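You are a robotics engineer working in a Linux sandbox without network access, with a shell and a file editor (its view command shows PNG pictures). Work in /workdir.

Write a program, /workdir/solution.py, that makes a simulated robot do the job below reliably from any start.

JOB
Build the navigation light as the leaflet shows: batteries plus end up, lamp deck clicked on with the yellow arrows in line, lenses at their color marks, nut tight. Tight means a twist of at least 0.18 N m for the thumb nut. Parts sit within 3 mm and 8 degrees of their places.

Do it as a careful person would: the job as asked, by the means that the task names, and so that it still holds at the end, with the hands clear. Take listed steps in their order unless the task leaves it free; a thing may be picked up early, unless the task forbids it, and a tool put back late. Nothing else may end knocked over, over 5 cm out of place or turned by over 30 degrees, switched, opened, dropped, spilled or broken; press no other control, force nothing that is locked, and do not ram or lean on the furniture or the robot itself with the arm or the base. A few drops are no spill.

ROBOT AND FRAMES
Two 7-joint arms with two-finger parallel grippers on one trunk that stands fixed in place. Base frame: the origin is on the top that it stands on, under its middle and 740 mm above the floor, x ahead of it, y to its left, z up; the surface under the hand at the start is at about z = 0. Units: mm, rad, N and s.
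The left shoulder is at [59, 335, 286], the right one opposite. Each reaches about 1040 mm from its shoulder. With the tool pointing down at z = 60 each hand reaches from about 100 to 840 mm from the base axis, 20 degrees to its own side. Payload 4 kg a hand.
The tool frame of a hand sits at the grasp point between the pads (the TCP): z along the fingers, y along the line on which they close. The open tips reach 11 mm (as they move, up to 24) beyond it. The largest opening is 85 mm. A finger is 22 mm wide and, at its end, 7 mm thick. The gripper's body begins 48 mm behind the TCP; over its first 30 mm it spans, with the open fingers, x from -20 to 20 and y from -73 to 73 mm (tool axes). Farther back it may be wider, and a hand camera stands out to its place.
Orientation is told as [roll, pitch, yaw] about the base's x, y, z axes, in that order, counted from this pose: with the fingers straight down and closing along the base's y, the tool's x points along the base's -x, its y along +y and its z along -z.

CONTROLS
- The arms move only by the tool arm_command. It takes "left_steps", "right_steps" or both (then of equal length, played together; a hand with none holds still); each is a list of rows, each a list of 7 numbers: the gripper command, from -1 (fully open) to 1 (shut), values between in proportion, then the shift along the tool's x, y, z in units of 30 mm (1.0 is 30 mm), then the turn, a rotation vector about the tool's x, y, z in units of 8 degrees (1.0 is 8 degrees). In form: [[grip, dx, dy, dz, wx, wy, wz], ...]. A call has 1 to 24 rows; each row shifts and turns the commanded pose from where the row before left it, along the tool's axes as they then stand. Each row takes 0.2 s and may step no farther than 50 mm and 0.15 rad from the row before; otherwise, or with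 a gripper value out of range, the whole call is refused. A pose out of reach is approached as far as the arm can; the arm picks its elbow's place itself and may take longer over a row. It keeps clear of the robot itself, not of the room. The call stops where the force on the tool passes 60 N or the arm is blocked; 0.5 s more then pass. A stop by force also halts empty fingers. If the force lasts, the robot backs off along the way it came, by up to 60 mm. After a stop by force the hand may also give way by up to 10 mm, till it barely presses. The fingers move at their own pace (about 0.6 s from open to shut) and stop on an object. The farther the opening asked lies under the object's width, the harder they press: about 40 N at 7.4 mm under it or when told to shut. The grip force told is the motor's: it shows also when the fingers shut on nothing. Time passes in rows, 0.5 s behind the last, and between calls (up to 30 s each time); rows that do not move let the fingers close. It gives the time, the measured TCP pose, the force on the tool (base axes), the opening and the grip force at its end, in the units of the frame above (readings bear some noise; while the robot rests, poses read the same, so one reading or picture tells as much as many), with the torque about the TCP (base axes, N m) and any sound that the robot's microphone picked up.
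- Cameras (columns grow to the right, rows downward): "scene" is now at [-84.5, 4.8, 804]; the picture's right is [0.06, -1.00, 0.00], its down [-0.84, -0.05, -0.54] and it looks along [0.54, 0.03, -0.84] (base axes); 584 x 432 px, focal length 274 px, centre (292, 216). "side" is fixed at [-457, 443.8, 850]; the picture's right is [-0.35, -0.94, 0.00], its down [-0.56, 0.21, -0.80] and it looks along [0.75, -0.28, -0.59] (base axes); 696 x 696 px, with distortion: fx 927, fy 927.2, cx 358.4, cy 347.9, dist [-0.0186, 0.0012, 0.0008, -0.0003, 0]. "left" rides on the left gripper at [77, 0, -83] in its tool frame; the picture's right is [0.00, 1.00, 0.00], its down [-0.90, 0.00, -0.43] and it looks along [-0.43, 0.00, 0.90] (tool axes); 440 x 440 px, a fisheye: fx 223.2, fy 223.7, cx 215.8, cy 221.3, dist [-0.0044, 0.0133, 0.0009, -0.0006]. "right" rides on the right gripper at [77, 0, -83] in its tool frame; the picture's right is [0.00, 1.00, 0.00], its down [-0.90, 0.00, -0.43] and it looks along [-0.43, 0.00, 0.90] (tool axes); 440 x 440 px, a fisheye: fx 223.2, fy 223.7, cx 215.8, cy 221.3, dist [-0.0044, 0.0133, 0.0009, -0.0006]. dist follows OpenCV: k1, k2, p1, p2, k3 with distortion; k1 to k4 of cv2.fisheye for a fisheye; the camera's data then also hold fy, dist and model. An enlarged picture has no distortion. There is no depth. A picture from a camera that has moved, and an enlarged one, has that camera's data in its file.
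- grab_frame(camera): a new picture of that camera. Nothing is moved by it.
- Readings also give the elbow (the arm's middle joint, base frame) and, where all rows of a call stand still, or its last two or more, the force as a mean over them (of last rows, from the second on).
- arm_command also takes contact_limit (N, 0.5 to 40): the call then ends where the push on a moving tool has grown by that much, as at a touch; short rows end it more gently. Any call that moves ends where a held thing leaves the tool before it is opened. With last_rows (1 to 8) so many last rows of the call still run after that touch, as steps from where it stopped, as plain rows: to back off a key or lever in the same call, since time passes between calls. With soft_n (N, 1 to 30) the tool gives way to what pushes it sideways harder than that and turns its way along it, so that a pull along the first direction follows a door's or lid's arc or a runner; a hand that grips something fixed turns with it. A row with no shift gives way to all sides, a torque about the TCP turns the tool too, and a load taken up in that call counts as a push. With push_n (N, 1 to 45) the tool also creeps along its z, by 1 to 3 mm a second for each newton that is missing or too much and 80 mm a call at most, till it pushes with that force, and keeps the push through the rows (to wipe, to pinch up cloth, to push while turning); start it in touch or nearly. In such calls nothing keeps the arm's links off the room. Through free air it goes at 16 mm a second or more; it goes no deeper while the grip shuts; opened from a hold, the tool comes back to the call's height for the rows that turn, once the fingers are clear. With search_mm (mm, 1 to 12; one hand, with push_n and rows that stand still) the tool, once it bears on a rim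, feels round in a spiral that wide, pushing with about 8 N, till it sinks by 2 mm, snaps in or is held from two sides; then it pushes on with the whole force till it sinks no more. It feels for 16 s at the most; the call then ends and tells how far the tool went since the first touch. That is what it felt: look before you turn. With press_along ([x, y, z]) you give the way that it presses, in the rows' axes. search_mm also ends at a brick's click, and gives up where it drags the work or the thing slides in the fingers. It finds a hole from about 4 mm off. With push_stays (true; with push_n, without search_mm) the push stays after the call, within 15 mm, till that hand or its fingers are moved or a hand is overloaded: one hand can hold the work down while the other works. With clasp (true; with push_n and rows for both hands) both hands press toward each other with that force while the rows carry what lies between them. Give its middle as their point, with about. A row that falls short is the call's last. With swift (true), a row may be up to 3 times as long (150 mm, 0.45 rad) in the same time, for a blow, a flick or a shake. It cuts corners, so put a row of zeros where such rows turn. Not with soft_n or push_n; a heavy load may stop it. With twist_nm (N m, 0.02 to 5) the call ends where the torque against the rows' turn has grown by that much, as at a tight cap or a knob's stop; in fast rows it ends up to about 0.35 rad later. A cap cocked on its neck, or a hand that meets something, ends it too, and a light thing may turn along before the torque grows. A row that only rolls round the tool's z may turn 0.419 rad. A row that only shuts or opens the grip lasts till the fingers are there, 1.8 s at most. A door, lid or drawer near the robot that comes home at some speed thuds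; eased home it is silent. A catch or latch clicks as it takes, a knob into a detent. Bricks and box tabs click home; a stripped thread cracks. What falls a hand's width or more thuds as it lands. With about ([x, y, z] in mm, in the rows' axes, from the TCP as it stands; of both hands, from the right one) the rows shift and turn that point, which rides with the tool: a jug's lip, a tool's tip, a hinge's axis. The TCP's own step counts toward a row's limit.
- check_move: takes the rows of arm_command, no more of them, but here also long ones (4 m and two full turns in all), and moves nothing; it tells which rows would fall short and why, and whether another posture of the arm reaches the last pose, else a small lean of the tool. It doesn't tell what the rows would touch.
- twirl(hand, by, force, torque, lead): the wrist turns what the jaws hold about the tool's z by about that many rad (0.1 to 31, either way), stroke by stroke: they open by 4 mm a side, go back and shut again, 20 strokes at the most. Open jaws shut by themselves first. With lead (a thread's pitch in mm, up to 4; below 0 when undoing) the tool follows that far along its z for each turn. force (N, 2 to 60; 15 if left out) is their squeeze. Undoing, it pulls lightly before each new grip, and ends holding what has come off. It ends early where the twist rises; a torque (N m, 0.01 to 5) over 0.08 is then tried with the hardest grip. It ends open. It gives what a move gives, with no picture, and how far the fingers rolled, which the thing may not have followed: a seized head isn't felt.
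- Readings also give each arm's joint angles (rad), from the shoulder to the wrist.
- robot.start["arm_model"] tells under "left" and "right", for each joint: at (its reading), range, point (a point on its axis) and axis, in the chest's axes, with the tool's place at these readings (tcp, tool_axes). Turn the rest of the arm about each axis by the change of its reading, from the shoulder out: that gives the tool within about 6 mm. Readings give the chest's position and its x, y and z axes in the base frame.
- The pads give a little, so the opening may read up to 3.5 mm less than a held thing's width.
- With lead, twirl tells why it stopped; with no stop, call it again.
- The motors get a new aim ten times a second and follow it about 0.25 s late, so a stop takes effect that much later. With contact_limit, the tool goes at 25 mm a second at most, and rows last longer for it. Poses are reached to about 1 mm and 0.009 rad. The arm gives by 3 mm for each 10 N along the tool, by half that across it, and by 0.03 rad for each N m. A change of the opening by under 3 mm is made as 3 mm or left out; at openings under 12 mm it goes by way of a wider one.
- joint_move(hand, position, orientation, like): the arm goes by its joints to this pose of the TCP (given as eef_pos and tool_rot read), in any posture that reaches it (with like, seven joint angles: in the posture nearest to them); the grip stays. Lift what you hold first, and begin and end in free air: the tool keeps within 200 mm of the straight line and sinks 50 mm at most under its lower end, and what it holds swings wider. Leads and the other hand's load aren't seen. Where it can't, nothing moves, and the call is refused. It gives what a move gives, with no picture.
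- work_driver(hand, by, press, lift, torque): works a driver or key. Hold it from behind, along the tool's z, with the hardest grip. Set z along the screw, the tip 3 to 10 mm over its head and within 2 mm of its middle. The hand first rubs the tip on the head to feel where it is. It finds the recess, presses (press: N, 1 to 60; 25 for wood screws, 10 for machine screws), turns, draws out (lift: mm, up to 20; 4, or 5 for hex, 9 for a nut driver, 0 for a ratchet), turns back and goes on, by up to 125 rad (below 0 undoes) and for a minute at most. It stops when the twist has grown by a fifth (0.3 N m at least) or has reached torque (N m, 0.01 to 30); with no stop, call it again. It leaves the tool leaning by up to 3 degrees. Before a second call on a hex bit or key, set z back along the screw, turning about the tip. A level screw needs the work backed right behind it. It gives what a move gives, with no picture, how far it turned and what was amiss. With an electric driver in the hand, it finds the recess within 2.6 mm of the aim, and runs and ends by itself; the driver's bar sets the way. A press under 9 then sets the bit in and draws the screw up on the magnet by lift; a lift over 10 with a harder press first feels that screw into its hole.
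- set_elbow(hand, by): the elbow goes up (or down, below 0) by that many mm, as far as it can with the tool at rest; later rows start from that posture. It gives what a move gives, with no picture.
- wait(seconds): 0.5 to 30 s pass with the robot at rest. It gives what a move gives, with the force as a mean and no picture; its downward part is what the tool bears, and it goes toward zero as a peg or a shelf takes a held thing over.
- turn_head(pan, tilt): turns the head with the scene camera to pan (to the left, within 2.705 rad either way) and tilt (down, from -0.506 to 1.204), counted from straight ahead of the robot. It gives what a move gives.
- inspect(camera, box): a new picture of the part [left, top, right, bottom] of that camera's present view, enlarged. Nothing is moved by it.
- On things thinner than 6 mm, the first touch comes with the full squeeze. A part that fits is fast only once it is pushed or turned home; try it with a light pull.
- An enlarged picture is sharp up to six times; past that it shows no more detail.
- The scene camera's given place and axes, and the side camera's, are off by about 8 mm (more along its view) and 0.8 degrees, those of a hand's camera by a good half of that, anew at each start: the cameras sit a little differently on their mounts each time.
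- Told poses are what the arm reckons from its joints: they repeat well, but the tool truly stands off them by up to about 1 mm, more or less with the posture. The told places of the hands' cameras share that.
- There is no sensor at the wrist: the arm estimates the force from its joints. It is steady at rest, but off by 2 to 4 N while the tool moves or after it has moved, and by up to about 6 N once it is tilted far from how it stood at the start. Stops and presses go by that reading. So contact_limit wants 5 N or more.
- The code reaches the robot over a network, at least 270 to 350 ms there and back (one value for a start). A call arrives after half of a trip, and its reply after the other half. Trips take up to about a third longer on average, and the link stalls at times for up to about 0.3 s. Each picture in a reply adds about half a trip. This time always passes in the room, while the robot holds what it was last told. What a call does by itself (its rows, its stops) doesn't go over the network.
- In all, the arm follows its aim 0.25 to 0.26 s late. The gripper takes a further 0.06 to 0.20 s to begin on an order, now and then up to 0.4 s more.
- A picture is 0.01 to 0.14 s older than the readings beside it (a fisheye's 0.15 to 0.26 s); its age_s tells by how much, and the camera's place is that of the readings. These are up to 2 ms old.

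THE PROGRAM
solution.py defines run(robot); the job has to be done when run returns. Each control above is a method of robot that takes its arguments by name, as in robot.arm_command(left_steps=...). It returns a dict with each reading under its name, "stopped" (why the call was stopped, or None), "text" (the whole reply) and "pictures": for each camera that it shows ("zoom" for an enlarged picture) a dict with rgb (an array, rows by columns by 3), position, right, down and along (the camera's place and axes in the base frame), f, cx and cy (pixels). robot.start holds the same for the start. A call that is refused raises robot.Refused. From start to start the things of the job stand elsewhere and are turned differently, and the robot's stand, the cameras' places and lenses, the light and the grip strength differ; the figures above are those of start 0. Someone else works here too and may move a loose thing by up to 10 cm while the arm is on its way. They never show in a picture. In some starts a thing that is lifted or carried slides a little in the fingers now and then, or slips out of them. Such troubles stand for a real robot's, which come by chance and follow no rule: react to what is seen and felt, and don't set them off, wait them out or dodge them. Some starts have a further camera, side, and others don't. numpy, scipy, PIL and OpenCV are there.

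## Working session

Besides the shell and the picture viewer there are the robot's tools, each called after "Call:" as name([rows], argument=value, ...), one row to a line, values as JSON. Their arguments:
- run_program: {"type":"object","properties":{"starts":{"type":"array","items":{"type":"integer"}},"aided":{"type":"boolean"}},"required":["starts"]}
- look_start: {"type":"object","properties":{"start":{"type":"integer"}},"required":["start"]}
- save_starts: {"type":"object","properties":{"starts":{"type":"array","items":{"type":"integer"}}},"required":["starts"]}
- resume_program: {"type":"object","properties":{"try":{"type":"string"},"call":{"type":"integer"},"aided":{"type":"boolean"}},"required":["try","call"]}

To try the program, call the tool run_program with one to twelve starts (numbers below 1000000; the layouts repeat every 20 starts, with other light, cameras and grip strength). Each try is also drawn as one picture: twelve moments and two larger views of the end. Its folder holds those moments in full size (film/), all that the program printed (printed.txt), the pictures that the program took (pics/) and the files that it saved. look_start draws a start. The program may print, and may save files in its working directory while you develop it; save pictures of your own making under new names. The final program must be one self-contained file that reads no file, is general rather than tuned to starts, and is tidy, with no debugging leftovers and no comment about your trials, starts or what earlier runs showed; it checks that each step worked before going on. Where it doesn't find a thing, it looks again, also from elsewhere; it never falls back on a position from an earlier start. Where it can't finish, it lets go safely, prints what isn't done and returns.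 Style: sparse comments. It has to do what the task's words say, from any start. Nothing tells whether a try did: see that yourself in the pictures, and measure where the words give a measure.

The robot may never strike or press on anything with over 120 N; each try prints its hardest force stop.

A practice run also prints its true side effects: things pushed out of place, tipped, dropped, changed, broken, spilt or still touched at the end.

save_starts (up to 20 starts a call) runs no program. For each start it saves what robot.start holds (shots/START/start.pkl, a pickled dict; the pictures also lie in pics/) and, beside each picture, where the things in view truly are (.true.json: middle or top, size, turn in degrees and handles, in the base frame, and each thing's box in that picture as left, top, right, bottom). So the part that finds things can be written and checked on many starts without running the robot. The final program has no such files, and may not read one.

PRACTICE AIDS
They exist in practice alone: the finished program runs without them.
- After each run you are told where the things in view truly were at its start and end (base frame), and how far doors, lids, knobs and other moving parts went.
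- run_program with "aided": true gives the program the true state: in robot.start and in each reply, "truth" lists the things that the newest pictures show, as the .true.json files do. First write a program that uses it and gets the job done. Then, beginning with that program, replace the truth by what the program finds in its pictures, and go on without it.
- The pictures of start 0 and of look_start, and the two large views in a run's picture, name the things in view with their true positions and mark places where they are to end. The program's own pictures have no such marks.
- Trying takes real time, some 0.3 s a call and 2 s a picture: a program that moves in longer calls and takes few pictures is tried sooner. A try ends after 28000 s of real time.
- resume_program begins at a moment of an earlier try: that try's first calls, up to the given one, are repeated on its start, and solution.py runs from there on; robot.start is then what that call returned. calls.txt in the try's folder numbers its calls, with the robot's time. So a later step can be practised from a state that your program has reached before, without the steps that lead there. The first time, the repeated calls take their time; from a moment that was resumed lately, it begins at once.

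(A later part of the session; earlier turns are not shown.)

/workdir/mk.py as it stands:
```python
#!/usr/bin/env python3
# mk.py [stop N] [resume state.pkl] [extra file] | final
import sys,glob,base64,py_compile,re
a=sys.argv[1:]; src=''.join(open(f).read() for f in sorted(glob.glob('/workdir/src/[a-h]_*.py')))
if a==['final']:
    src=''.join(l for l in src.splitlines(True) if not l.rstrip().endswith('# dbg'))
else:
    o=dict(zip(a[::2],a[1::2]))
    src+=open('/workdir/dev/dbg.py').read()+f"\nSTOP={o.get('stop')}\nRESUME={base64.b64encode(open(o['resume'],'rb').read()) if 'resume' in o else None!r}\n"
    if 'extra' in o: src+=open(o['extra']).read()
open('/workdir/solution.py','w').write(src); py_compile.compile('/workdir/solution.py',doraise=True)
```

```bash
cd /workdir && cat src/h_job.py dev/dbg.py
```

```text
# ---------------------------------------------------------------- the job

ORDER = [BATTERY] * 4 + [SEAL, DECK, LAMP, *LENSES, LID, NUT]
BEARINGS = dict(zip(LENSES, (np.pi, -0.982, 0.982)))
# Heights of a part's bottom in its seat and where it first meets the light, over the base's or else the deck's bottom.
ON_BASE = {BATTERY: (18, 44), SEAL: (24.2, 44), DECK: (32, 44)}
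ON_DECK = {LAMP: (49.2, 104), **dict.fromkeys(LENSES, (42.6, 49.6)), LID: (75.8, 104), NUT: (92, 104)}
LEVELS = {**ON_BASE, **ON_DECK}
SEATED = np.array([2, 2, 3, 0.03, 0.03, 0.1])
PITCH = 1.0
TWIST = 0.3


class Job(Hands):
    def __init__(self, robot):
        super().__init__(robot)
        self.built = []

    def seats(self, shape):
        """Where a part may go, in the frame of the light's base."""
        if shape is BATTERY:
            taken = [seat[:2, 3] for _, seat in self.built]
            return [shift(*hole, ON_BASE[shape][0]) @ turn(z=heading(hole)) for hole in HOLES
                    if all(np.linalg.norm(hole - other) > 7 for other in taken)]
        if shape in ON_BASE:
            return [shift(z=ON_BASE[shape][0])]
        return [shift(z=ON_BASE[DECK][0] + ON_DECK[shape][0]) @ turn(z=BEARINGS.get(shape, 0))]

    def prepare(self):
        """Finds the parts, sets the hands' cameras right and sees that the base stands within easy reach."""
        for hand in HANDS:
            self.glide(hand, shift(z=430 - self.pose(hand)[2, 3]) @ self.pose(hand), step=45)
        surveyed = self.base.middle if self.base in self.survey() else None
        for hand in HANDS:
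            if not any(self.calibrate(hand) for _ in range(3)):
                raise Setback(f"the {hand} hand's camera could not be set right")
            if hand == HANDS[0] and surveyed is not None and np.linalg.norm(self.base.middle - surveyed) < 30:
                self.correct_survey(self.base.middle - surveyed)
        for part in self.parts:
            if part.pose is None and part.shape is not BLOCK:
                self.search(part)

    def awkward(self):
        """Whether some seat is out of easy reach for both hands."""
        for shape in (BATTERY, SEAL, *LENSES):
            part = Part(shape)
            for seat in self.seats(shape):
                options = [(pose, grasp.pose) for grasp in building_grasps(shape)
                           for pose in spins(self.base.pose @ seat, shape is SEAL)]
                plans = [plan for hand in HANDS for plan in self.landings(hand, part, 14, options, True)]
                if min([plan.cost for plan in plans], default=np.inf) > 1.5:
                    return True
        return False

    def choose(self, part):
        """The move that builds a part in, or else one that brings it nearer to that."""
        move = None
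        if tilt(part.pose) < 0.3 and part is not self.base:
            goals = [self.base.pose @ seat for seat in self.seats(part.shape)]
            move = self.best_move(part, self.picks(part, True), goals, True)
        return move or self.shifting_move(part)

    def sight(self, hand):
        """Measures where the light stands; tells whether that is about where it was thought to be."""
        base, before = self.base, self.base.pose
        if not self.measure(base, hand):
            if not self.take_stock([self.picture(hand, base.middle, 200)], [base]):
                self.search(base)
            return False
        distance, angle = difference(before, base.pose)
        return distance < 12 and (angle < 0.2 or LID in dict(self.built))

    def height(self, part, goal):
        """How far a held part is above its goal."""
        return ((self.pose(part.hand) @ part.in_hand) - goal)[2, 3]

    def push(self, hand, force, **options):
        return self.rows(hand, np.zeros((4, 6)), push_n=force, **options)

    def line_up(self, part, seat):
        """Brings a held part over its seat; gives its goal."""
        for _ in range(4):
            self.carry(part, self.base.pose @ seat, True)
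            if self.sight(part.hand):
                break
        else:
            raise Setback("the base does not keep its place")
        if not self.check_grip(part) or tilt(part.pose) > 12 * DEG:
            raise Setback(f"the {part.name} has shifted in the fingers")
        goal = self.base.pose @ seat
        if self.free_to_spin(part, True):
            goal = spun_like(goal, part.pose)
        self.glide(part.hand, shift(z=self.height(part, goal)) @ goal @ inverse(part.in_hand), step=20)
        return goal

    def lower(self, part, goal, slack=2.5):
        """Lets a held part down into its seat, feeling for it if need be; tells whether it came within slack of it."""
        hand, tool = part.hand, goal @ inverse(part.in_hand)
        bottom, entry = LEVELS[part.shape]
        if not self.glide(hand, shift(z=entry - bottom + 10) @ tool, step=5, contact_limit=9):
            return False
        self.hover(hand, shift(z=entry - bottom + 4) @ tool, 0.45)
        self.glide(hand, shift(z=-self.height(part, goal) - 1) @ self.aim[hand], step=5, contact_limit=7)
        note(f"   {part.name} height {self.height(part, goal):.1f} off {((self.pose(hand) @ part.in_hand) - goal)[:2, 3]}")  # dbg
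        self.push(hand, 10)
        if self.height(part, goal) > slack:
            note(f"   {part.name} FEEL at {self.height(part, goal):.1f}")  # dbg
            self.push(hand, 10, search_mm=2.5)
        note(f"   {part.name} height {self.height(part, goal):.1f} off {((self.pose(hand) @ part.in_hand) - goal)[:2, 3]}")  # dbg
        return -4 < self.height(part, goal) < slack

    def seal_pose(self, hand):
        """How the seal ring lies on the base, in the base's frame; or None."""
        self.sight(hand)
        base, others = self.base.pose, [self.base.body]
        view = self.picture(hand, apply(base, (0, 0, 35)), 48)
        guesses = [shift(z=z) for z in (24.2, 28, 32, 36, 44)]
        guesses += [turn(z=yaw) @ shift(25.1, 0, 44 - 51.2 * np.sin(hang)) @ turn(y=hang) @ shift(-25.6)
                    for hang in (8 * DEG, 15 * DEG, 22 * DEG) for yaw in circle(16)]
        guesses.sort(key=lambda guess: -view.likeness(*view.cover(SEAL, base @ guess, others))[0])
        fits = [fit(SEAL.solids, base @ guess, [view], np.array([0.7, 0.7, 3, 0.1, 0.1, 0.01]), 2.7, others) for guess in guesses[:5]]
        pose, quality = max(fits, key=lambda found: found[1])
        ring = Part(SEAL); ring.pose = pose; show(view, [ring], "seal", others); note(f"   seal q{quality:.2f} {P4(inverse(base) @ pose)} {TRUE(self, ring)}")  # dbg
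        return inverse(base) @ pose if quality > 0.3 else None

    def press_seal(self, hand, pose):
        """Pushes the ring down with the fingertips, one of them on its high side."""
        over_holder = apply(pose, SEAL.hull)[:, 2].max() > 46
        opening, level = (46, 44) if over_holder else (53, 31.5)
        yaws = heading(pose[:2, 2]) + np.array([-0.5, 0.5]) * np.pi if tilt(pose) > 0.05 else circle(8)
        tools = [self.base.pose @ turn(z=yaw) @ DOWN @ shift(z=-tip_reach(opening)) for yaw in yaws]
        plans = self.plans(hand, [[shift(z=z) @ tool for z in (110, level)] for tool in tools], 0.0, opening, [self.base])
        if plans:
            tool = tools[plans[0].index]
            self.start(plans[0])
            self.grip(hand, opening)
            self.hover(hand, shift(z=72) @ tool, 0.45)
            self.glide(hand, shift(z=level - 72) @ self.aim[hand], step=5, contact_limit=12)
            note("   seal pressed to", self.pose(hand)[2, 3] - tip_reach(opening))  # dbg
            self.glide(hand, shift(z=115) @ tool, step=18)

    def fit_seal(self, part, goal):
        """No finger fits between the ring and the batteries, so it is let go just over them and then pressed home."""
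        hand = part.hand
        self.hover(hand, shift(z=self.base.top - 1 - goal[2, 3]) @ goal @ inverse(part.in_hand), 0.3)
        self.release(part, 45)
        part.lose(self.base.middle)
        for _ in range(5):
            pose = self.seal_pose(hand)
            if pose is None:
                raise Setback("the seal ring missed the base")
            if pose[2, 3] < ON_BASE[SEAL][0] + 2.5 and tilt(pose) < 5 * DEG:
                break
            self.press_seal(hand, pose)
        return True

    def click_deck(self, part, goal):
        self.heard.clear()
        self.lower(part, goal, 6)
        for force in (22, 34, 45):
            if not self.heard and self.height(part, goal) < 6:
                self.push(part.hand, force)
                note(f"   {part.name} height {self.height(part, goal):.1f} {self.heard}")  # dbg
        return any("snap" in sound or "click" in sound for sound in self.heard)

    def screw_nut(self, part, goal):
        """Runs the nut down its thread, all but the last turn."""
        hand = part.hand
        if not self.lower(part, goal, 9):
            return False
        angle = 2 * np.pi * (self.height(part, goal) - 1) / PITCH
        part.hand, part.pose = None, goal
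        for _ in range(3 * (angle > 1)):
            stopped = self.call("twirl", hand=hand, by=angle / 3, lead=PITCH, force=15, torque=TWIST)["stopped"]
            self.aim[hand], self.opening[hand] = self.pose(hand), part.width + 13
            if stopped:
                break
        self.tighten(part, hand)
        return True

    def tighten(self, nut, hand):
        """Turns the nut till the twist ends three strokes in a row. Pressing on it keeps the base from turning along."""
        arm, grasp, firm = self.arms[hand], building_grasps(NUT)[0], 0
        for _ in range(16):
            self.grip(hand, grasp.width + 13)
            self.roll(hand, -1.4 - np.sign(arm.axes[6] @ arm.tool[:3, 2]) * self.joints(hand)[6])
            self.sight(hand)
            nut.pose = spun_like(self.base.pose @ self.seats(NUT)[0], self.pose(hand) @ inverse(grasp.pose))
            self.glide(hand, nut.pose @ grasp.pose @ turn(z=0.1))
            if abs(self.grip(hand, 0.0) - grasp.width) > 3:
                break
            self.push(hand, 12)
            before = self.pose(hand)
            self.roll(hand, 2.3, 0.1, push_n=12, twist_nm=TWIST)
            firm = firm + 1 if difference(before, self.pose(hand))[1] < 1.2 else 0
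            note("   stroke", round(difference(before, self.pose(hand))[1], 2), [(t['name'][-4:], t['centre'], t['yaw']) for t in self.state.get('truth') or [] if 'nut' in t['name'] or 'base' in t['name']])  # dbg
            if firm == 3:
                break
        self.grip(hand, grasp.width + 13)
        self.glide(hand, self.pose(hand) @ shift(z=-60), step=15)
        if firm < 3:
            raise Setback("the thumb nut does not get tight")

    def insert(self, part, seat):
        """Puts a held part in its seat and lets go of it."""
        hand = part.hand
        put = {SEAL: self.fit_seal, DECK: self.click_deck, NUT: self.screw_nut}.get(part.shape, self.lower)
        for _ in range(3):
            if put(part, self.line_up(part, seat)):
                break
            note("MISSED", part.name)  # dbg
            self.back_off(hand)
        else:
            raise Setback(f"the {part.name} does not go into its seat")
        if part.hand:
            self.release(part, 65)

    def confirm(self, part, seat, hand):
        """Sees that a part is in its seat, if need be from other sides."""
        shape = part.shape
        for side in (1, -1, 0):
            part.pose, part.exact = self.base.pose @ seat, True
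            self.sight(hand)
            goal, others = self.base.pose @ seat, [self.base.body]
            view = self.picture(hand, apply(goal, shape.centre), shape.size + 14)
            part.pose, quality = fit(shape.solids, goal, [view], SEATED, 4, others)
            note(f"   confirm {part.name} q{quality:.2f} {P4(inverse(goal) @ part.pose)} {TRUE(self, part)}")  # dbg
            show(view, [part], "confirm", others)  # dbg
            distance, angle = difference(goal, part.pose)
            if quality > 0.33 and distance < 3 and angle < 8 * DEG:
                return
            yaws = heading((self.pose(hand) @ inverse(DOWN))[:, 0]) + side * np.array([1.2, 1.6, 2.0])
            for plan in self.vantage(hand, (*self.base.middle[:2], self.base.top), 90, yaws, [0], 20)[:abs(side)]:
                self.start(plan)
        part.lose(self.base.middle)
        raise Setback(f"the {part.name} is not in its seat")

    def recover(self):
        """Gets the hands clear of the parts, and empty."""
        for hand in HANDS:
            try:
                self.back_off(hand)
                if self.held(hand):
                    self.put_aside(self.held(hand))
            except Setback:
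                if self.held(hand):
                    raise

    def build_in(self, shape):
        reason = None
        for _ in range(10):
            try:
                if self.base.pose is None:
                    self.search(self.base)
                part = min((part for part in self.parts if part.shape is shape),
                           key=lambda part: 0 if part.pose is None else np.linalg.norm(part.middle - self.base.middle))
                if not self.built and self.awkward():
                    part = self.base
                move = self.pick(part, lambda: self.choose(part))
                if not move.building:
                    self.set_down(part, move.goal)
                    continue
                seat = min(self.seats(shape), key=lambda seat: difference(self.base.pose @ seat, move.goal)[0])
                self.insert(part, seat)
                if shape is not SEAL:
                    self.confirm(part, seat, move.hand)
            except Setback as setback:
                note("SETBACK", setback)  # dbg
                reason = setback
                self.recover()
                continue
            self.parts.remove(part)
            self.built.append((shape, seat))
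            self.base.shape = BASE.joined(self.built)
            return
        raise Setback(reason or f"the {shape.name} cannot be brought into reach")

    def withdraw(self):
        """Lets go of what is still held, on whatever lies under it, and parks the arms."""
        for hand in HANDS:
            try:
                part = self.held(hand)
                if part:
                    self.glide(hand, shift(z=-apply(part.pose, part.shape.hull)[:, 2].min()) @ self.pose(hand), 5, contact_limit=6)
                    self.release(part)
                self.back_off(hand)
                self.park(hand)
            except Setback as setback:
                print(f"The {hand} arm stays where it is: {setback}.")


def run(robot):
    warnings.simplefilter("ignore")
    job = Job(robot)
    try:
        job.prepare()
        for shape in ORDER:
            job.build_in(shape)
    except Setback as setback:
        print(f"Not built in: {', '.join(shape.name for shape in ORDER[len(job.built):])}. Why: {setback}.")
    job.withdraw()


import time as _time
_T0=_time.time()
np.set_printoptions(precision=2,suppress=True,linewidth=200)
def note(*a):
    with open('log.txt','a') as f: print(*a,file=f)
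def P4(T):
    return 'None' if T is None else '(%.1f %.1f %.1f|y%.1f t%.1f)'%(*T[:3,3],heading(T[:3,0])/DEG,tilt(T)/DEG)
def REL(frame,a,b):
    d=inverse(frame)@b@inverse(a)@frame
    return '[%.1f %.1f %.1f|%.1f %.1f %.1f]'%(*d[:3,3],*Rotation.from_matrix(d[:3,:3]).as_rotvec()/DEG)
def TRUE(rig,part):
    tr=[t for t in rig.state.get('truth') or [] if t['name'].replace('light ','').replace(' segment','') in part.name]
    if not tr: return ''
    t=min(tr,key=lambda t:np.linalg.norm(part.middle-t['centre']))
    return f"TRUE d{np.round(part.middle-t['centre'],1)} y{t['yaw']} t{t['tilt']}"
CALLS=[0]
def note_call(rig,control,a,r):
    CALLS[0]+=1
    if control in('inspect','grab_frame','turn_head'): return
    h=a.get('hand') or ('left' if 'left_steps' in a else 'right' if 'right_steps' in a else getattr(rig,'_h','right')); rig._h=h
    t=rig.state
    extra=[l for l in r['text'].split('\n') if not l.startswith(('left_','right_','chest','head','clock','left joints','right joints','stopped in','truth'))]
    o={k:v for k,v in a.items() if k not in('left_steps','right_steps','hand','position','orientation','like')}
    note(f"  #{CALLS[0]} [{t['clock']}] {control[:5]} {h[0]} {o or ''} p{t[h+'_eef_pos']} r{t[h+'_tool_rot']} F{t[h+'_ft_force']} Tz{t[h+'_torque'][2]} w{t[h+'_grip_width']}/{t[h+'_grip_force']}",'STOP:'+r['stopped'][:110] if r['stopped'] else '',' | '.join(extra)[:400])
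def show(view,parts,what,others=()):
    s=1.5
    im=cv2.resize(np.ascontiguousarray(view.rgb[...,::-1]),None,fx=s,fy=s,interpolation=cv2.INTER_CUBIC)
    for p in parts:
        if p.pose is None: continue
        P,nr,off,st,idl=view.edges(*p.body,[o for o in others if o[1] is not p.pose],.8)
        for u,o,w in zip(view.project(P),off,st/np.maximum(idl,1e-3)):
            cv2.circle(im,tuple(int(x) for x in np.round(((u+.5)*s-.5)*8)),9,(255,255,0) if w>.4 and abs(o)<1.5 else (255,0,255),-1,cv2.LINE_AA,3)
    cv2.imwrite(f'o{view.tag}_{what}.jpg',im)
import pickle as _pickle, base64 as _b64
def save(job):
    d=dict(parts=[(p.name,p.pose,p.exact) for p in job.parts],built=[(s.name,seat) for s,seat in job.built],mounts=job.mounts,tints=job.tints,
           room=(job.room.low,job.room.high,job.room.leaflet),opening=job.opening,aim=job.aim,calls=CALLS[0],model=MODEL0[0],
           frames={k:{kk:(vv.shape if kk=='rgb' else vv) for kk,vv in f.items()} for k,f in job.frames.items()})
    _pickle.dump(d,open(f'state_{CALLS[0]:03d}.pkl','wb')); note('STATE',CALLS[0],len(job.built))
MODEL0=[None]
_init=Rig.__init__
def _patched(self,robot):
    if RESUME:
        d=_pickle.loads(_b64.b64decode(RESUME)); robot.start['arm_model']=d['model']; robot.start.setdefault('pictures',{})
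    MODEL0[0]=robot.start['arm_model']; _init(self,robot)
Rig.__init__=_patched
def restore(job):
    d=_pickle.loads(_b64.b64decode(RESUME)); by={s.name:s for s in SHAPES}
    job.parts=[]
    for n,pose,sh in d['parts']:
        p=Part(by[n]); p.pose,p.exact=pose,sh; job.parts.append(p)
        if n=='base': job.base=p
    job.built=[(by[n],seat) for n,seat in d['built']]
    if job.built: job.base.shape=BASE.joined(job.built)
    job.mounts,job.tints,job.opening,job.aim=d['mounts'],d['tints'],d['opening'],d['aim']; CALLS[0]=d['calls']
    job.room.low,job.room.high,job.room.leaflet=d['room']
    job.frames={k:{kk:(np.zeros(vv,'u1') if kk=='rgb' else vv) for kk,vv in f.items()} for k,f in d['frames'].items()}
def keep(rig,view,frame):
    c=view.camera
    _pickle.dump(dict(frame={**frame,'rgb':cv2.imencode('.png',frame['rgb'])[1]},mount=view.mount,tint=rig.tints[c],tool=rig.pose(c) if c in HANDS else None,width=rig.width(c) if c in HANDS else None,
        parts=[(p.name,p.pose,p.exact,p.hand) for p in rig.parts],built=[(s.name,x) for s,x in getattr(rig,'built',[])],leaflet=rig.room.leaflet),open(f'v{view.tag}.pkl','wb'))

def run(robot):
    warnings.simplefilter("ignore")
    job = Job(robot)
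    try:
        job.prepare() if not RESUME else restore(job)
        for shape in ORDER[len(job.built):STOP]:
            save(job)
            hook(job,shape)
            job.build_in(shape)
        save(job)
        if STOP: return
    except Setback as setback:
        note('GAVE UP',setback); print(f"Not built in: {', '.join(shape.name for shape in ORDER[len(job.built):])}. Why: {setback}.")
    job.withdraw(); note('END',job.state['clock'],round(_time.time()-_T0))
def hook(job,shape): pass
```

```bash
cd /workdir && ./mk.py && ls runs | tail -5 && df -h /workdir | tail -1 && du -sh runs
```

```text
022_start27
022_start29
023_start27
024_start27
025_start27
/dev/vda        252G  2.0G   80G   3% /
436M	runs
```

Call:
run_program(starts=[22,21], aided=true)

```text
start 22: the program ran to its end; ended at 876 s after 427 calls; force stops 0; side effects: none; picture: runs/026_start22/film.png
truly, at the start (base frame, mm): light base middle [284.0, 115.0, 22.0], turned -40.0 degrees; battery middle [272.0, 216.0, 25.0], turned -79.0 degrees; battery middle [544.0, 392.0, 25.0], turned -130.0 degrees; battery middle [360.0, -2.0, 25.0], turned -171.0 degrees; battery middle [255.0, -87.0, 25.0], turned 13.0 degrees; seal ring middle [444.0, -13.0, 4.0], turned 73.0 degrees; lamp ring middle [296.0, -11.0, 10.0], turned -86.0 degrees; lens segment middle [496.0, 73.0, 18.0], turned 127.0 degrees; lens segment middle [530.0, 223.0, 18.0], turned 37.0 degrees; lens segment middle [490.0, 291.0, 18.0], turned -69.0 degrees; lid middle [285.0, -175.0, 8.0], turned 19.0 degrees; lamp deck middle [167.0, -182.0, 32.0], turned -36.0 degrees; thumb nut middle [426.0, -258.0, 8.0], turned -48.0 degrees; navigation light leaflet middle [651.0, -92.0, 133.0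], turned -92.0 degrees; cell block middle [420.0, 168.0, 9.0], turned -90.0 degrees
truly, at the end (base frame, mm): light base middle [285.0, 117.0, 22.0], turned -39.0 degrees; battery middle [283.0, 131.0, 43.0], turned -104.0 degrees; battery middle [271.0, 115.0, 43.0], turned 76.0 degrees; battery middle [286.0, 104.0, 43.0], turned -155.0 degrees; battery middle [299.0, 119.0, 43.0], turned -41.0 degrees; seal ring middle [285.0, 117.0, 28.0], turned 102.0 degrees; lamp ring middle [285.0, 117.0, 90.0], turned -74.0 degrees; lens segment middle [279.0, 137.0, 92.0], turned 108.0 degrees; lens segment middle [306.0, 115.0, 92.0], turned -7.0 degrees; lens segment middle [273.0, 102.0, 92.0], turned -129.0 degrees; lid middle [285.0, 117.0, 116.0], turned 69.0 degrees; lamp deck middle [285.0, 117.0, 84.0], turned -39.0 degrees; thumb nut middle [285.0, 117.0, 131.0], turned 12.0 degrees

start 21: the program ran to its end; ended at 1055 s after 518 calls; force stops 1, the hardest at 70 N; side effects: none; picture: runs/026_start21/film.png
truly, at the start (base frame, mm): light base middle [123.0, 55.0, 22.0], turned 2.0 degrees; battery middle [280.0, 10.0, 25.0], turned -66.0 degrees; battery middle [171.0, 257.0, 25.0], turned 42.0 degrees; battery middle [430.0, 40.0, 25.0], turned 90.0 degrees; battery middle [231.0, 430.0, 25.0], turned -85.0 degrees; seal ring middle [306.0, -70.0, 4.0], turned -85.0 degrees; lamp ring middle [433.0, 81.0, 10.0], turned 122.0 degrees; lens segment middle [317.0, 80.0, 18.0], turned -129.0 degrees; lens segment middle [245.0, 178.0, 18.0], turned 68.0 degrees; lens segment middle [334.0, 388.0, 18.0], turned -56.0 degrees; lid middle [71.0, -221.0, 8.0], turned 92.0 degrees; lamp deck middle [168.0, -109.0, 32.0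], turned 136.0 degrees; thumb nut middle [317.0, -144.0, 8.0], turned 42.0 degrees; navigation light leaflet middle [580.0, 107.0, 133.0], turned -92.0 degrees; cell block middle [320.0, 218.0, 9.0], turned -90.0 degrees
truly, at the end (base frame, mm): light base middle [393.0, -220.0, 22.0], turned 20.0 degrees; battery middle [387.0, -233.0, 43.0], turned -119.0 degrees; battery middle [381.0, -214.0, 43.0], turned 177.0 degrees; battery middle [399.0, -207.0, 43.0], turned 95.0 degrees; battery middle [406.0, -226.0, 43.0], turned -73.0 degrees; seal ring middle [393.0, -219.0, 28.0], turned -133.0 degrees; lamp ring middle [394.0, -219.0, 90.0], turned 112.0 degrees; lens segment middle [373.0, -216.0, 92.0], turned 169.0 degrees; lens segment middle [405.0, -202.0, 92.0], turned 57.0 degrees; lens segment middle [402.0, -237.0, 92.0], turned -67.0 degrees; lid middle [394.0, -219.0, 115.0], turned 105.0 degrees; lamp deck middle [394.0, -220.0, 84.0], turned 24.0 degrees; thumb nut middle [394.0, -220.0, 131.0], turned -42.0 degrees
```

View /workdir/runs/026_start22/film.png

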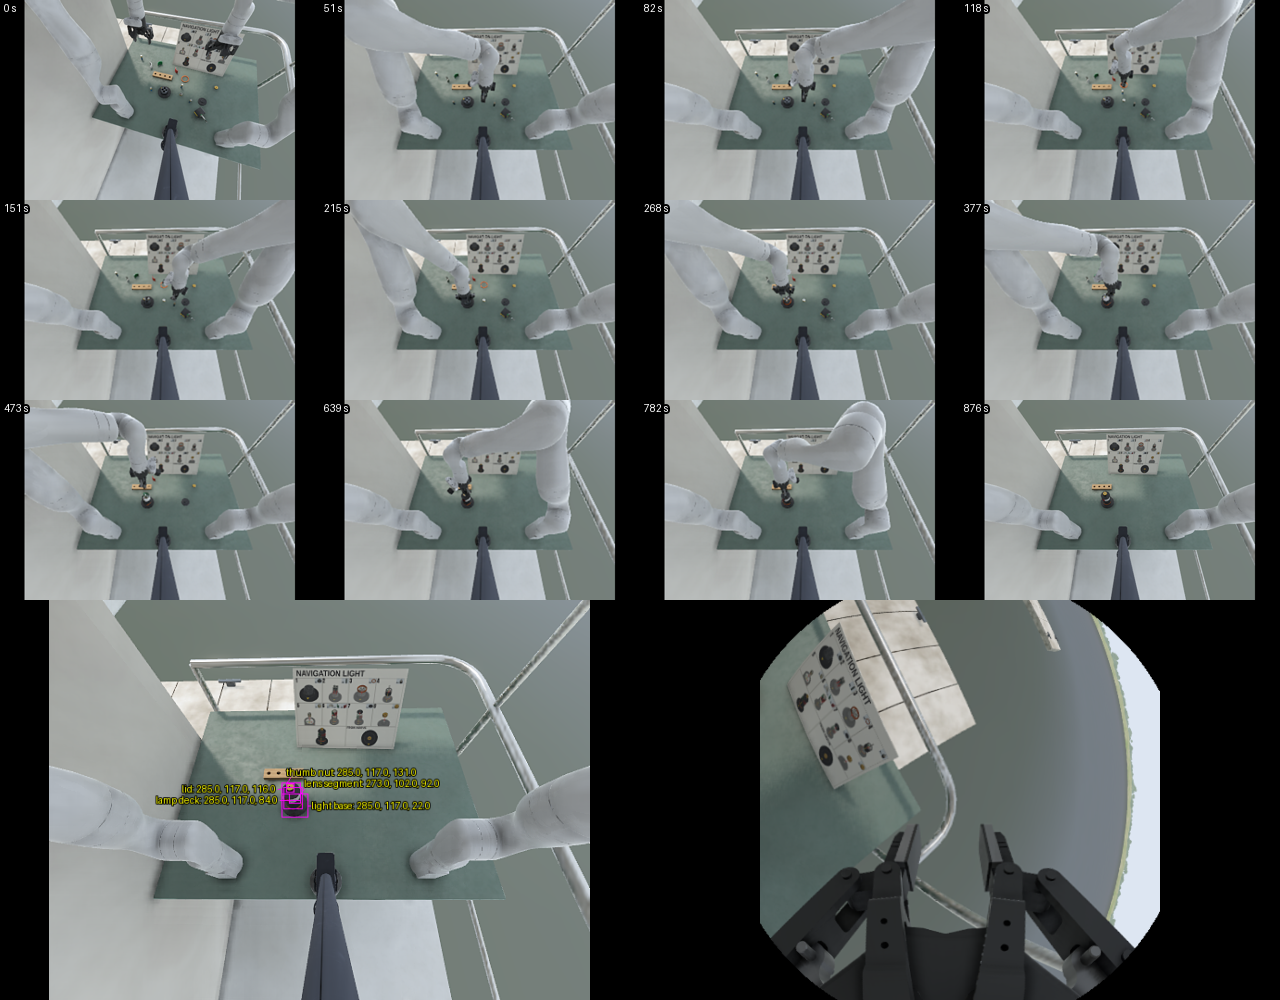

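```bash
cd /workdir; grep -v '^  #' runs/026_start22/log.txt | grep -v '   seen' | cut -c1-200
```

```text
leaflet (569.6 -115.5 0.0|y179.2 t0.0)
   measure base 0.89 (278.4 112.4 -0.0|y50.8 t0.0) was (278.8 112.9 -0.0|y50.6 t0.0) TRUE d[-5.2 -2.1  0.2] y-40.0 t0
calibrated left q0.80 (282.4 113.5 -0.0|y49.7 t0.0) [((0.15), (0.87)), ((0.26), (0.79)), ((0.1), (0.8)), ((0.14), (0.84)), ((0.07), (0.79))] [ 2.73  2.15 -2.21] [ -9.69 -11.68   6.73]
   measure base 0.99 (281.0 111.2 -0.0|y49.6 t0.0) was (281.2 111.2 -0.0|y49.7 t0.0) TRUE d[-2.8 -3.8  0.2] y-40.0 t0
calibrated right q0.80 (283.7 115.1 -0.0|y49.9 t0.0) [((0.1), (0.84)), ((0.2), (0.79)), ((0.15), (0.81)), ((0.11), (0.84)), ((0.14), (0.77))] [ 3.52  1.59 -0.54] [2.42 4.61 0.35]
STATE 46 0
pick battery right True cost 0.20 tool (266.4 220.7 59.0|y-60.0 t0.0) goal (282.5 128.9 18.0|y94.9 t0.0)
   measure battery 0.91 (271.5 215.6 0.0|y0.0 t0.0) was (269.4 215.5 -0.0|y0.0 t0.0) TRUE d[-2.6 -0.5 -0. ] y-79.0 t0
   measure base 1.01 (283.4 115.2 -0.0|y49.8 t0.0) was (283.7 115.1 -0.0|y49.9 t0.0) TRUE d[-0.3  0.1  0.2] y-40.0 t0
   grip battery q0.80 [-0.2 0.2 0.0|-0.0 -0.1 -0.0] TRUE d[-0.6  0.3  0.1] y-104.0 t1
   grip battery q0.81 [-0.2 0.1 0.1|-0.1 -0.3 -0.1] 
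   battery height -0.0 off [-0.26  0.27]
   battery height -0.0 off [-0.11  0.36]
   measure base 0.93 (283.5 115.1 -0.0|y49.8 t0.0) was (283.4 115.2 -0.0|y49.8 t0.0) TRUE d[-0.6  0.2  0.2] y-40.0 t0
   confirm battery q0.95 (0.9 -0.0 0.6|y-0.0 t0.3) TRUE d[0.3 0.6 0.6] y-105.0 t0
STATE 68 1
pick battery right True cost 0.12 tool (360.7 -10.9 59.0|y-100.0 t0.0) goal (284.7 101.3 18.0|y-85.2 t0.0)
   measure battery 0.77 (360.0 -1.7 0.0|y-0.0 t0.0) was (361.7 -5.0 -0.0|y-0.0 t0.0) TRUE d[ 1.7 -3.  -0. ] y-171.0 t0
   measure base 0.85 (283.8 115.3 -0.0|y49.9 t0.0) was (283.5 115.1 -0.0|y49.8 t0.0) TRUE d[-0.5  0.1 12.2] y-40.0 t0
   grip battery q0.87 [-0.2 0.6 0.0|0.0 -0.2 0.0] TRUE d[-1.  -0.1 -0.6] y-156.0 t0
   grip battery q0.87 [-0.4 0.5 0.3|0.1 -0.1 0.4] 
   battery height -0.2 off [0.33 0.23]
   battery height -0.3 off [0.43 0.23]
   measure base 0.88 (283.5 115.2 -0.0|y49.7 t0.0) was (283.8 115.3 -0.0|y49.9 t0.0) TRUE d[-0.2  0.3 12.2] y-40.0 t0
   confirm battery q0.92 (-0.6 0.1 0.5|y0.0 t0.3) TRUE d[-0.2  0.2  0.4] y-156.0 t0
STATE 90 2
pick battery right True cost 0.44 tool (258.2 -86.3 59.0|y-120.0 t0.0) goal (297.3 116.4 18.0|y4.7 t0.0)
   measure battery 0.96 (255.6 -86.6 0.0|y0.0 t0.0) was (255.2 -91.5 0.0|y-0.0 t0.0) TRUE d[ 0.2 -4.5  0. ] y13.0 t0
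   measure base 0.85 (283.7 115.3 -0.0|y50.0 t0.0) was (283.5 115.2 -0.0|y49.7 t0.0) TRUE d[-0.5  0.2 12.2] y-40.0 t0
   grip battery q0.84 [-0.6 0.3 -0.0|-0.0 -0.1 -0.0] TRUE d[ 0.3  0.6 -0.9] y-42.0 t0
   grip battery q0.86 [-0.2 0.3 -0.6|0.0 -0.3 -0.2] 
   battery height -0.2 off [-0.27 -0.11]
   battery height -0.2 off [-0.07  0.09]
   measure base 0.86 (283.3 115.3 -0.0|y50.0 t0.0) was (283.7 115.3 -0.0|y50.0 t0.0) TRUE d[-0.3  0.3 12.2] y-40.0 t0
   confirm battery q0.91 (1.0 0.4 0.5|y-0.0 t0.5) TRUE d[-0.2  0.   0.5] y-42.0 t0
STATE 112 3
pick battery left True cost 1.21 tool (549.0 389.4 59.0|y-20.0 t0.0) goal (269.5 114.1 18.0|y-175.0 t0.0)
   measure battery 0.75 (542.8 390.1 -0.0|y0.0 t0.0) was (543.4 391.4 -0.0|y0.0 t0.0) TRUE d[-0.6 -0.6 -0. ] y-130.0 t0
   measure base 0.80 (282.3 113.6 -0.0|y49.7 t0.0) was (283.3 115.3 -0.0|y50.0 t0.0) TRUE d[-0.7  0.3 12.2] y-40.0 t0
   grip battery q0.88 [-2.0 1.1 -0.0|-0.0 -0.3 0.0] TRUE d[ 0.8  0.3 -0.5] y74.0 t0
   grip battery q0.88 [-1.9 1.1 -0.2|-0.1 -0.6 0.8] 
   battery height 0.0 off [ 0.02 -0.53]
   battery height 0.0 off [ 0.31 -0.69]
   measure base 0.85 (282.2 113.8 -0.0|y49.8 t0.0) was (282.3 113.6 -0.0|y49.7 t0.0) TRUE d[-1.7 -1.4 12.2] y-40.0 t0
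   confirm battery q0.66 (0.0 0.3 0.7|y0.0 t0.3) TRUE d[-1.7 -1.6  0.7] y74.0 t0
STATE 133 4
pick seal ring left True cost 0.19 tool (432.9 -40.8 26.5|y150.0 t0.0) goal (282.2 113.8 24.2|y49.8 t0.0)
   measure seal ring 0.95 (442.2 -14.6 0.0|y-0.0 t0.0) was (446.4 -17.4 0.0|y0.0 t0.0) TRUE d[ 2.4 -4.4  0. ] y73.0 t0
   measure base 0.75 (282.8 113.1 -0.0|y49.8 t0.0) was (282.2 113.8 -0.0|y49.8 t0.0) TRUE d[-1.8 -1.2 12.2] y-40.0 t0
   grip seal ring q0.91 [0.5 1.6 0.0|-0.0 -0.2 0.0] TRUE d[-1.7  0.5 -0.2] y102.0 t0
   grip seal ring q0.97 [0.2 1.5 -0.3|0.1 -2.8 0.4] 
   measure base 0.68 (282.4 114.2 -0.0|y50.3 t0.0) was (282.8 113.1 -0.0|y49.8 t0.0) TRUE d[-1.2 -1.9 12.2] y-40.0 t0
   seal q0.91 (-0.5 -0.4 38.0|y-109.5 t20.4) TRUE d[-1.6 -0.9 -0.3] y101.0 t21
   seal pressed to 50.31558483624745
   measure base 0.71 (282.2 114.0 -0.0|y50.4 t0.0) was (282.4 114.2 -0.0|y50.3 t0.0) TRUE d[-1.6 -0.8 12.2] y-40.0 t0
   seal q0.96 (0.3 0.4 24.8|y0.0 t1.1) TRUE d[-0.8 -1.5  0.8] y101.0 t0
STATE 166 5
pick lamp deck left False cost 4.17 tool (183.9 -164.6 41.9|y49.1 t22.4) goal (397.2 -75.0 10.4|y0.0 t20.0)
   measure lamp deck 0.71 (201.4 -144.9 30.4|y-134.5 t88.5) was (203.2 -151.0 30.4|y-135.0 t88.5) TRUE d[-0.6 -5.7 -0.2] y-36.0 t89
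   grip lamp deck q0.43 [-1.3 0.9 -0.2|-0.0 0.4 -0.1] TRUE d[-0.9 -0.1  0.1] y170.0 t20
   grip lamp deck q0.44 [-1.1 0.9 -0.8|-0.0 0.9 -0.1] 
pick lamp deck left True cost 0.47 tool (394.8 -74.8 74.8|y-160.0 t0.0) goal (282.2 114.0 32.0|y50.4 t0.0)
   measure lamp deck 0.00 (394.7 -75.0 -0.0|y0.2 t0.0) was (394.8 -74.8 0.0|y0.0 t0.0) TRUE d[16.8 94.2  0. ] y168.0 t0
search lamp deck [394.78 -74.78  52.  ]
pick lamp deck left True cost 0.55 tool (375.9 -170.2 74.8|y97.3 t0.0) goal (282.2 114.0 32.0|y50.4 t0.0)
   measure lamp deck 0.89 (376.5 -170.3 -0.0|y-102.4 t0.0) was (375.9 -170.2 -0.0|y-102.7 t0.0) TRUE d[-2.1 -1.2 -0. ] y168.0 t0
   measure base 0.89 (282.3 113.7 -0.0|y49.8 t0.0) was (282.2 114.0 -0.0|y50.4 t0.0) TRUE d[-1.8 -1.  12.2] y-40.0 t0
   grip lamp deck q0.70 [-1.5 -0.7 0.0|0.1 -0.4 0.0] TRUE d[-0.   0.5  0. ] y-40.0 t0
   grip lamp deck q0.70 [-1.4 -0.7 0.1|0.2 -0.6 0.2] 
   lamp deck height 1.5 off [-0.01  0.11]
   lamp deck height 1.3 off [ 0.34 -0.33]
   lamp deck height 1.2 []
   lamp deck height -0.5 []
   lamp deck height -2.1 ['heard: snap']
   measure base 0.87 (281.4 114.3 -0.0|y49.6 t0.0) was (282.3 113.7 -0.0|y49.8 t0.0) TRUE d[-0.7 -2.3 12.2] y-40.0 t0
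   confirm lamp deck q0.76 (-0.1 -0.1 -0.0|y0.4 t0.6) TRUE d[-1.3 -1.4 -0. ] y-40.0 t0
STATE 209 6
pick lamp ring left True cost 0.08 tool (296.4 -14.5 31.0|y-120.0 t0.0) goal (281.4 114.3 81.2|y49.6 t0.0)
   measure lamp ring 0.70 (295.0 -12.2 0.0|y-0.0 t0.0) was (296.4 -14.5 0.0|y0.0 t0.0) TRUE d[ 0.4 -3.5  0.1] y-86.0 t0
   measure base 0.91 (281.7 114.1 -0.0|y49.9 t0.0) was (281.4 114.3 -0.0|y49.6 t0.0) TRUE d[-1.6 -1.7 46.2] y-40.0 t0
   grip lamp ring q0.80 [-0.3 -0.3 -0.0|-0.0 -0.1 -0.0] TRUE d[-1.  -0.7  0.2] y-76.0 t0
   grip lamp ring q0.79 [-1.1 -0.3 0.8|0.0 2.4 -0.0] 
   lamp ring height -1.1 off [0.65 0.31]
   lamp ring height -1.1 off [0.6  0.33]
   measure base 0.88 (281.5 114.4 -0.0|y49.9 t0.0) was (281.7 114.1 -0.0|y49.9 t0.0) TRUE d[-1.3 -1.9 46.2] y-40.0 t0
   confirm lamp ring q0.43 (1.0 -0.4 -0.4|y0.0 t0.4) TRUE d[-0.5 -1.   0.9] y-75.0 t0
STATE 232 7
pick white lens left True cost 0.66 tool (492.2 284.9 48.0|y-158.7 t0.0) goal (281.5 114.5 74.6|y-130.1 t0.0)
   measure white lens 0.91 (482.0 307.7 0.0|y-69.0 t0.0) was (483.1 308.0 0.0|y-68.7 t0.0) TRUE d[ 0.1 -0.9 -0.1] y-69.0 t0
   measure base 0.89 (281.3 114.0 -0.0|y49.8 t0.0) was (281.5 114.4 -0.0|y49.9 t0.0) TRUE d[-1.5 -1.5 46.2] y-40.0 t0
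   grip white lens q0.84 [1.5 1.0 -0.0|-0.0 0.1 -0.2] TRUE d[-2.3  0.3 -0. ] y-129.0 t0
   grip white lens q0.90 [1.7 1.2 -0.1|0.0 0.1 -1.2] 
   white lens height -0.2 off [ 1.19 -0.84]
   white lens height -0.2 off [ 1.19 -0.98]
   measure base 0.84 (281.4 114.8 -0.0|y48.1 t0.0) was (281.3 114.0 -0.0|y49.8 t0.0) TRUE d[-1.7 -2.  46.2] y-40.0 t0
   confirm white lens q0.77 (0.6 0.9 -0.0|y2.3 t0.5) TRUE d[-1.5 -1.3  0.4] y-129.0 t0
STATE 252 8
pick green lens left True cost 0.45 tool (535.2 224.5 48.0|y126.8 t0.0) goal (281.4 114.8 74.6|y-8.1 t0.0)
   measure green lens 1.10 (512.2 209.4 0.0|y37.2 t0.0) was (515.3 209.6 0.0|y36.8 t0.0) TRUE d[ 2.4 -0.6 -0.1] y37.0 t0
   measure base 0.84 (281.7 114.6 -0.0|y49.9 t0.0) was (281.4 114.8 -0.0|y48.1 t0.0) TRUE d[-1.6 -1.2 46.2] y-40.0 t0
   grip green lens q0.81 [0.7 1.0 -0.0|0.0 0.2 0.5] TRUE d[-0.6 -0.3  0.1] y-10.0 t0
   grip green lens q0.85 [0.6 0.5 0.6|0.0 0.8 2.9] 
   green lens height -0.4 off [-0.04  0.05]
   green lens height -0.4 off [ 0.06 -0.01]
   measure base 0.00 (281.6 114.9 -0.0|y50.9 t0.0) was (281.7 114.6 -0.0|y49.9 t0.0) TRUE d[-1.3 -1.4 46.2] y-40.0 t0
search base [281.73 114.57  68.24]
   confirm green lens q0.99 (-0.5 1.3 -0.6|y-1.4 t0.5) TRUE d[-2.   0.8 -0.2] y-8.0 t0
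STATE 298 9
pick red lens right True cost 0.43 tool (497.4 73.8 48.0|y-142.3 t0.0) goal (281.0 115.0 74.6|y106.8 t0.0)
   measure red lens 0.98 (508.9 56.6 0.0|y126.9 t0.0) was (512.6 54.2 0.0|y127.7 t0.0) TRUE d[ 3.5 -1.9 -0.1] y127.0 t0
   measure base 0.71 (283.1 115.8 0.0|y50.3 t0.0) was (281.0 115.0 0.0|y50.5 t0.0) TRUE d[-2.  -1.  46.3] y-40.0 t0
   grip red lens q0.86 [0.4 0.5 -0.0|0.0 0.1 0.5] TRUE d[-1.2  0.6 -0.5] y107.0 t0
   grip red lens q0.88 [0.3 0.4 0.4|0.0 0.5 1.2] 
   red lens height 4.8 off [0.4  0.76]
   red lens height -0.3 off [0.46 0.35]
   measure base 0.70 (282.8 115.9 0.0|y50.0 t0.0) was (283.1 115.8 0.0|y50.3 t0.0) TRUE d[ 0.1 -0.2 46.3] y-40.0 t0
   confirm red lens q0.55 (-0.5 0.1 -0.4|y3.5 t0.4) TRUE d[-1.4  0.5  0.2] y106.0 t0
STATE 324 10
pick lid right True cost 0.90 tool (286.9 -183.2 32.3|y180.0 t0.0) goal (282.8 115.9 107.8|y50.0 t0.0)
   measure lid 0.93 (284.7 -174.8 0.0|y0.0 t0.0) was (286.9 -183.2 -0.0|y-0.0 t0.0) TRUE d[ 1.9 -8.2  0.2] y19.0 t0
   measure base 0.62 (283.4 115.3 0.0|y50.8 t0.0) was (282.8 115.9 0.0|y50.0 t0.0) TRUE d[-0.2 -0.1 46.3] y-40.0 t0
   grip lid q0.84 [-0.1 0.7 -0.2|0.0 -0.1 0.0] TRUE d[0.2 0.1 0.1] y69.0 t0
   grip lid q0.83 [0.1 0.7 -0.4|0.0 0.1 0.0] 
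   grip lid q0.28 [3.7 0.6 12.9|-180.0 0.6 -0.1] 
   lid height -0.0 off [-0.15  0.25]
   lid height -0.1 off [-0.05  0.45]
   measure base 0.78 (282.7 115.9 -0.0|y49.9 t0.0) was (283.4 115.3 0.0|y50.8 t0.0) TRUE d[ 0.4 -0.7 46.3] y-40.0 t0
   confirm lid q0.78 (0.1 0.1 -0.2|y0.0 t0.1) TRUE d[-0.3  0.  -0.2] y69.0 t0
STATE 344 11
pick thumb nut right True cost 0.23 tool (432.1 -268.5 29.5|y-140.0 t0.0) goal (282.7 115.9 124.0|y49.9 t0.0)
   measure thumb nut 0.94 (426.4 -257.9 0.0|y-0.0 t0.0) was (432.1 -268.5 0.0|y0.0 t0.0) TRUE d[  6.1 -10.5  -0.5] y-48.0 t0
SETBACK the thumb nut slipped out of the hand
search thumb nut [ 426.85 -234.59   80.4 ]
pick thumb nut right True cost 0.22 tool (437.1 -190.2 29.5|y-120.0 t0.0) goal (282.7 115.9 124.0|y49.9 t0.0)
   measure thumb nut 0.94 (437.5 -189.9 0.0|y-0.0 t0.0) was (437.1 -190.2 -0.0|y0.0 t0.0) TRUE d[ 0.1 -0.2 -0.5] y5.0 t0
   measure base 0.96 (283.1 116.1 -0.0|y50.8 t0.0) was (282.7 115.9 -0.0|y49.9 t0.0) TRUE d[-0.3 -0.1 46.2] y-40.0 t0
   grip thumb nut q0.91 [-0.9 0.3 -0.1|-0.0 -0.1 -0.0] TRUE d[-0.2  0.6  0.6] y75.0 t0
   grip thumb nut q0.89 [-0.6 0.3 -0.5|-0.0 -0.0 -0.0] 
   grip thumb nut q0.46 [-2.9 0.1 7.7|180.0 -0.1 0.3] 
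   thumb nut height 12.6 off [0.43 1.3 ]
   thumb nut FEEL at 10.9
   thumb nut height 6.1 off [ 0.   -2.03]
   measure base 0.87 (284.6 116.1 -0.0|y46.9 t0.0) was (283.1 116.1 -0.0|y50.8 t0.0) TRUE d[-1.9  0.1 46.2] y-43.0 t0
   stroke 2.3 [('base', [285.0, 116.0, 22.0], -43.0), (' nut', [285.0, 116.0, 132.0], -72.0)]
   measure base 0.85 (284.6 116.5 -0.0|y47.6 t0.0) was (284.6 116.1 -0.0|y46.9 t0.0) TRUE d[-0.4  0.1 46.2] y-43.0 t0
   stroke 2.3 [('base', [285.0, 116.0, 22.0], -43.0), (' nut', [285.0, 116.0, 132.0], 157.0)]
   measure base 0.85 (284.9 116.2 -0.0|y47.3 t0.0) was (284.6 116.5 -0.0|y47.6 t0.0) TRUE d[-0.4  0.5 46.2] y-43.0 t0
   stroke 2.29 [('base', [285.0, 117.0, 22.0], -43.0), (' nut', [285.0, 117.0, 131.0], 25.0)]
   measure base 0.87 (284.8 116.7 -0.0|y46.5 t0.0) was (284.9 116.2 -0.0|y47.3 t0.0) TRUE d[-0.1 -0.8 46.2] y-43.0 t0
   stroke 0.35 [('base', [285.0, 117.0, 22.0], -42.0), (' nut', [285.0, 117.0, 131.0], 13.0)]
   measure base 0.81 (284.9 117.0 0.0|y48.1 t0.0) was (284.8 116.7 -0.0|y46.5 t0.0) TRUE d[-0.2 -0.3 46.2] y-42.0 t0
   stroke 0.19 [('base', [285.0, 116.0, 22.0], -40.0), (' nut', [285.0, 116.0, 131.0], 11.0)]
   measure base 0.82 (285.5 116.8 0.0|y50.8 t0.0) was (284.9 117.0 0.0|y48.1 t0.0) TRUE d[-0.1  1.  46.3] y-40.0 t0
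   stroke 0.2 [('base', [285.0, 117.0, 22.0], -39.0), (' nut', [285.0, 117.0, 131.0], 12.0)]
   measure base 0.82 (285.2 116.5 0.0|y50.7 t0.0) was (285.5 116.8 0.0|y50.8 t0.0) TRUE d[ 0.5 -0.2 46.3] y-39.0 t0
   confirm thumb nut q0.80 (0.0 0.2 0.7|y-0.0 t0.2) TRUE d[ 0.1 -0.4  1.2] y12.0 t0
STATE 426 12
END 875.4 1114
```

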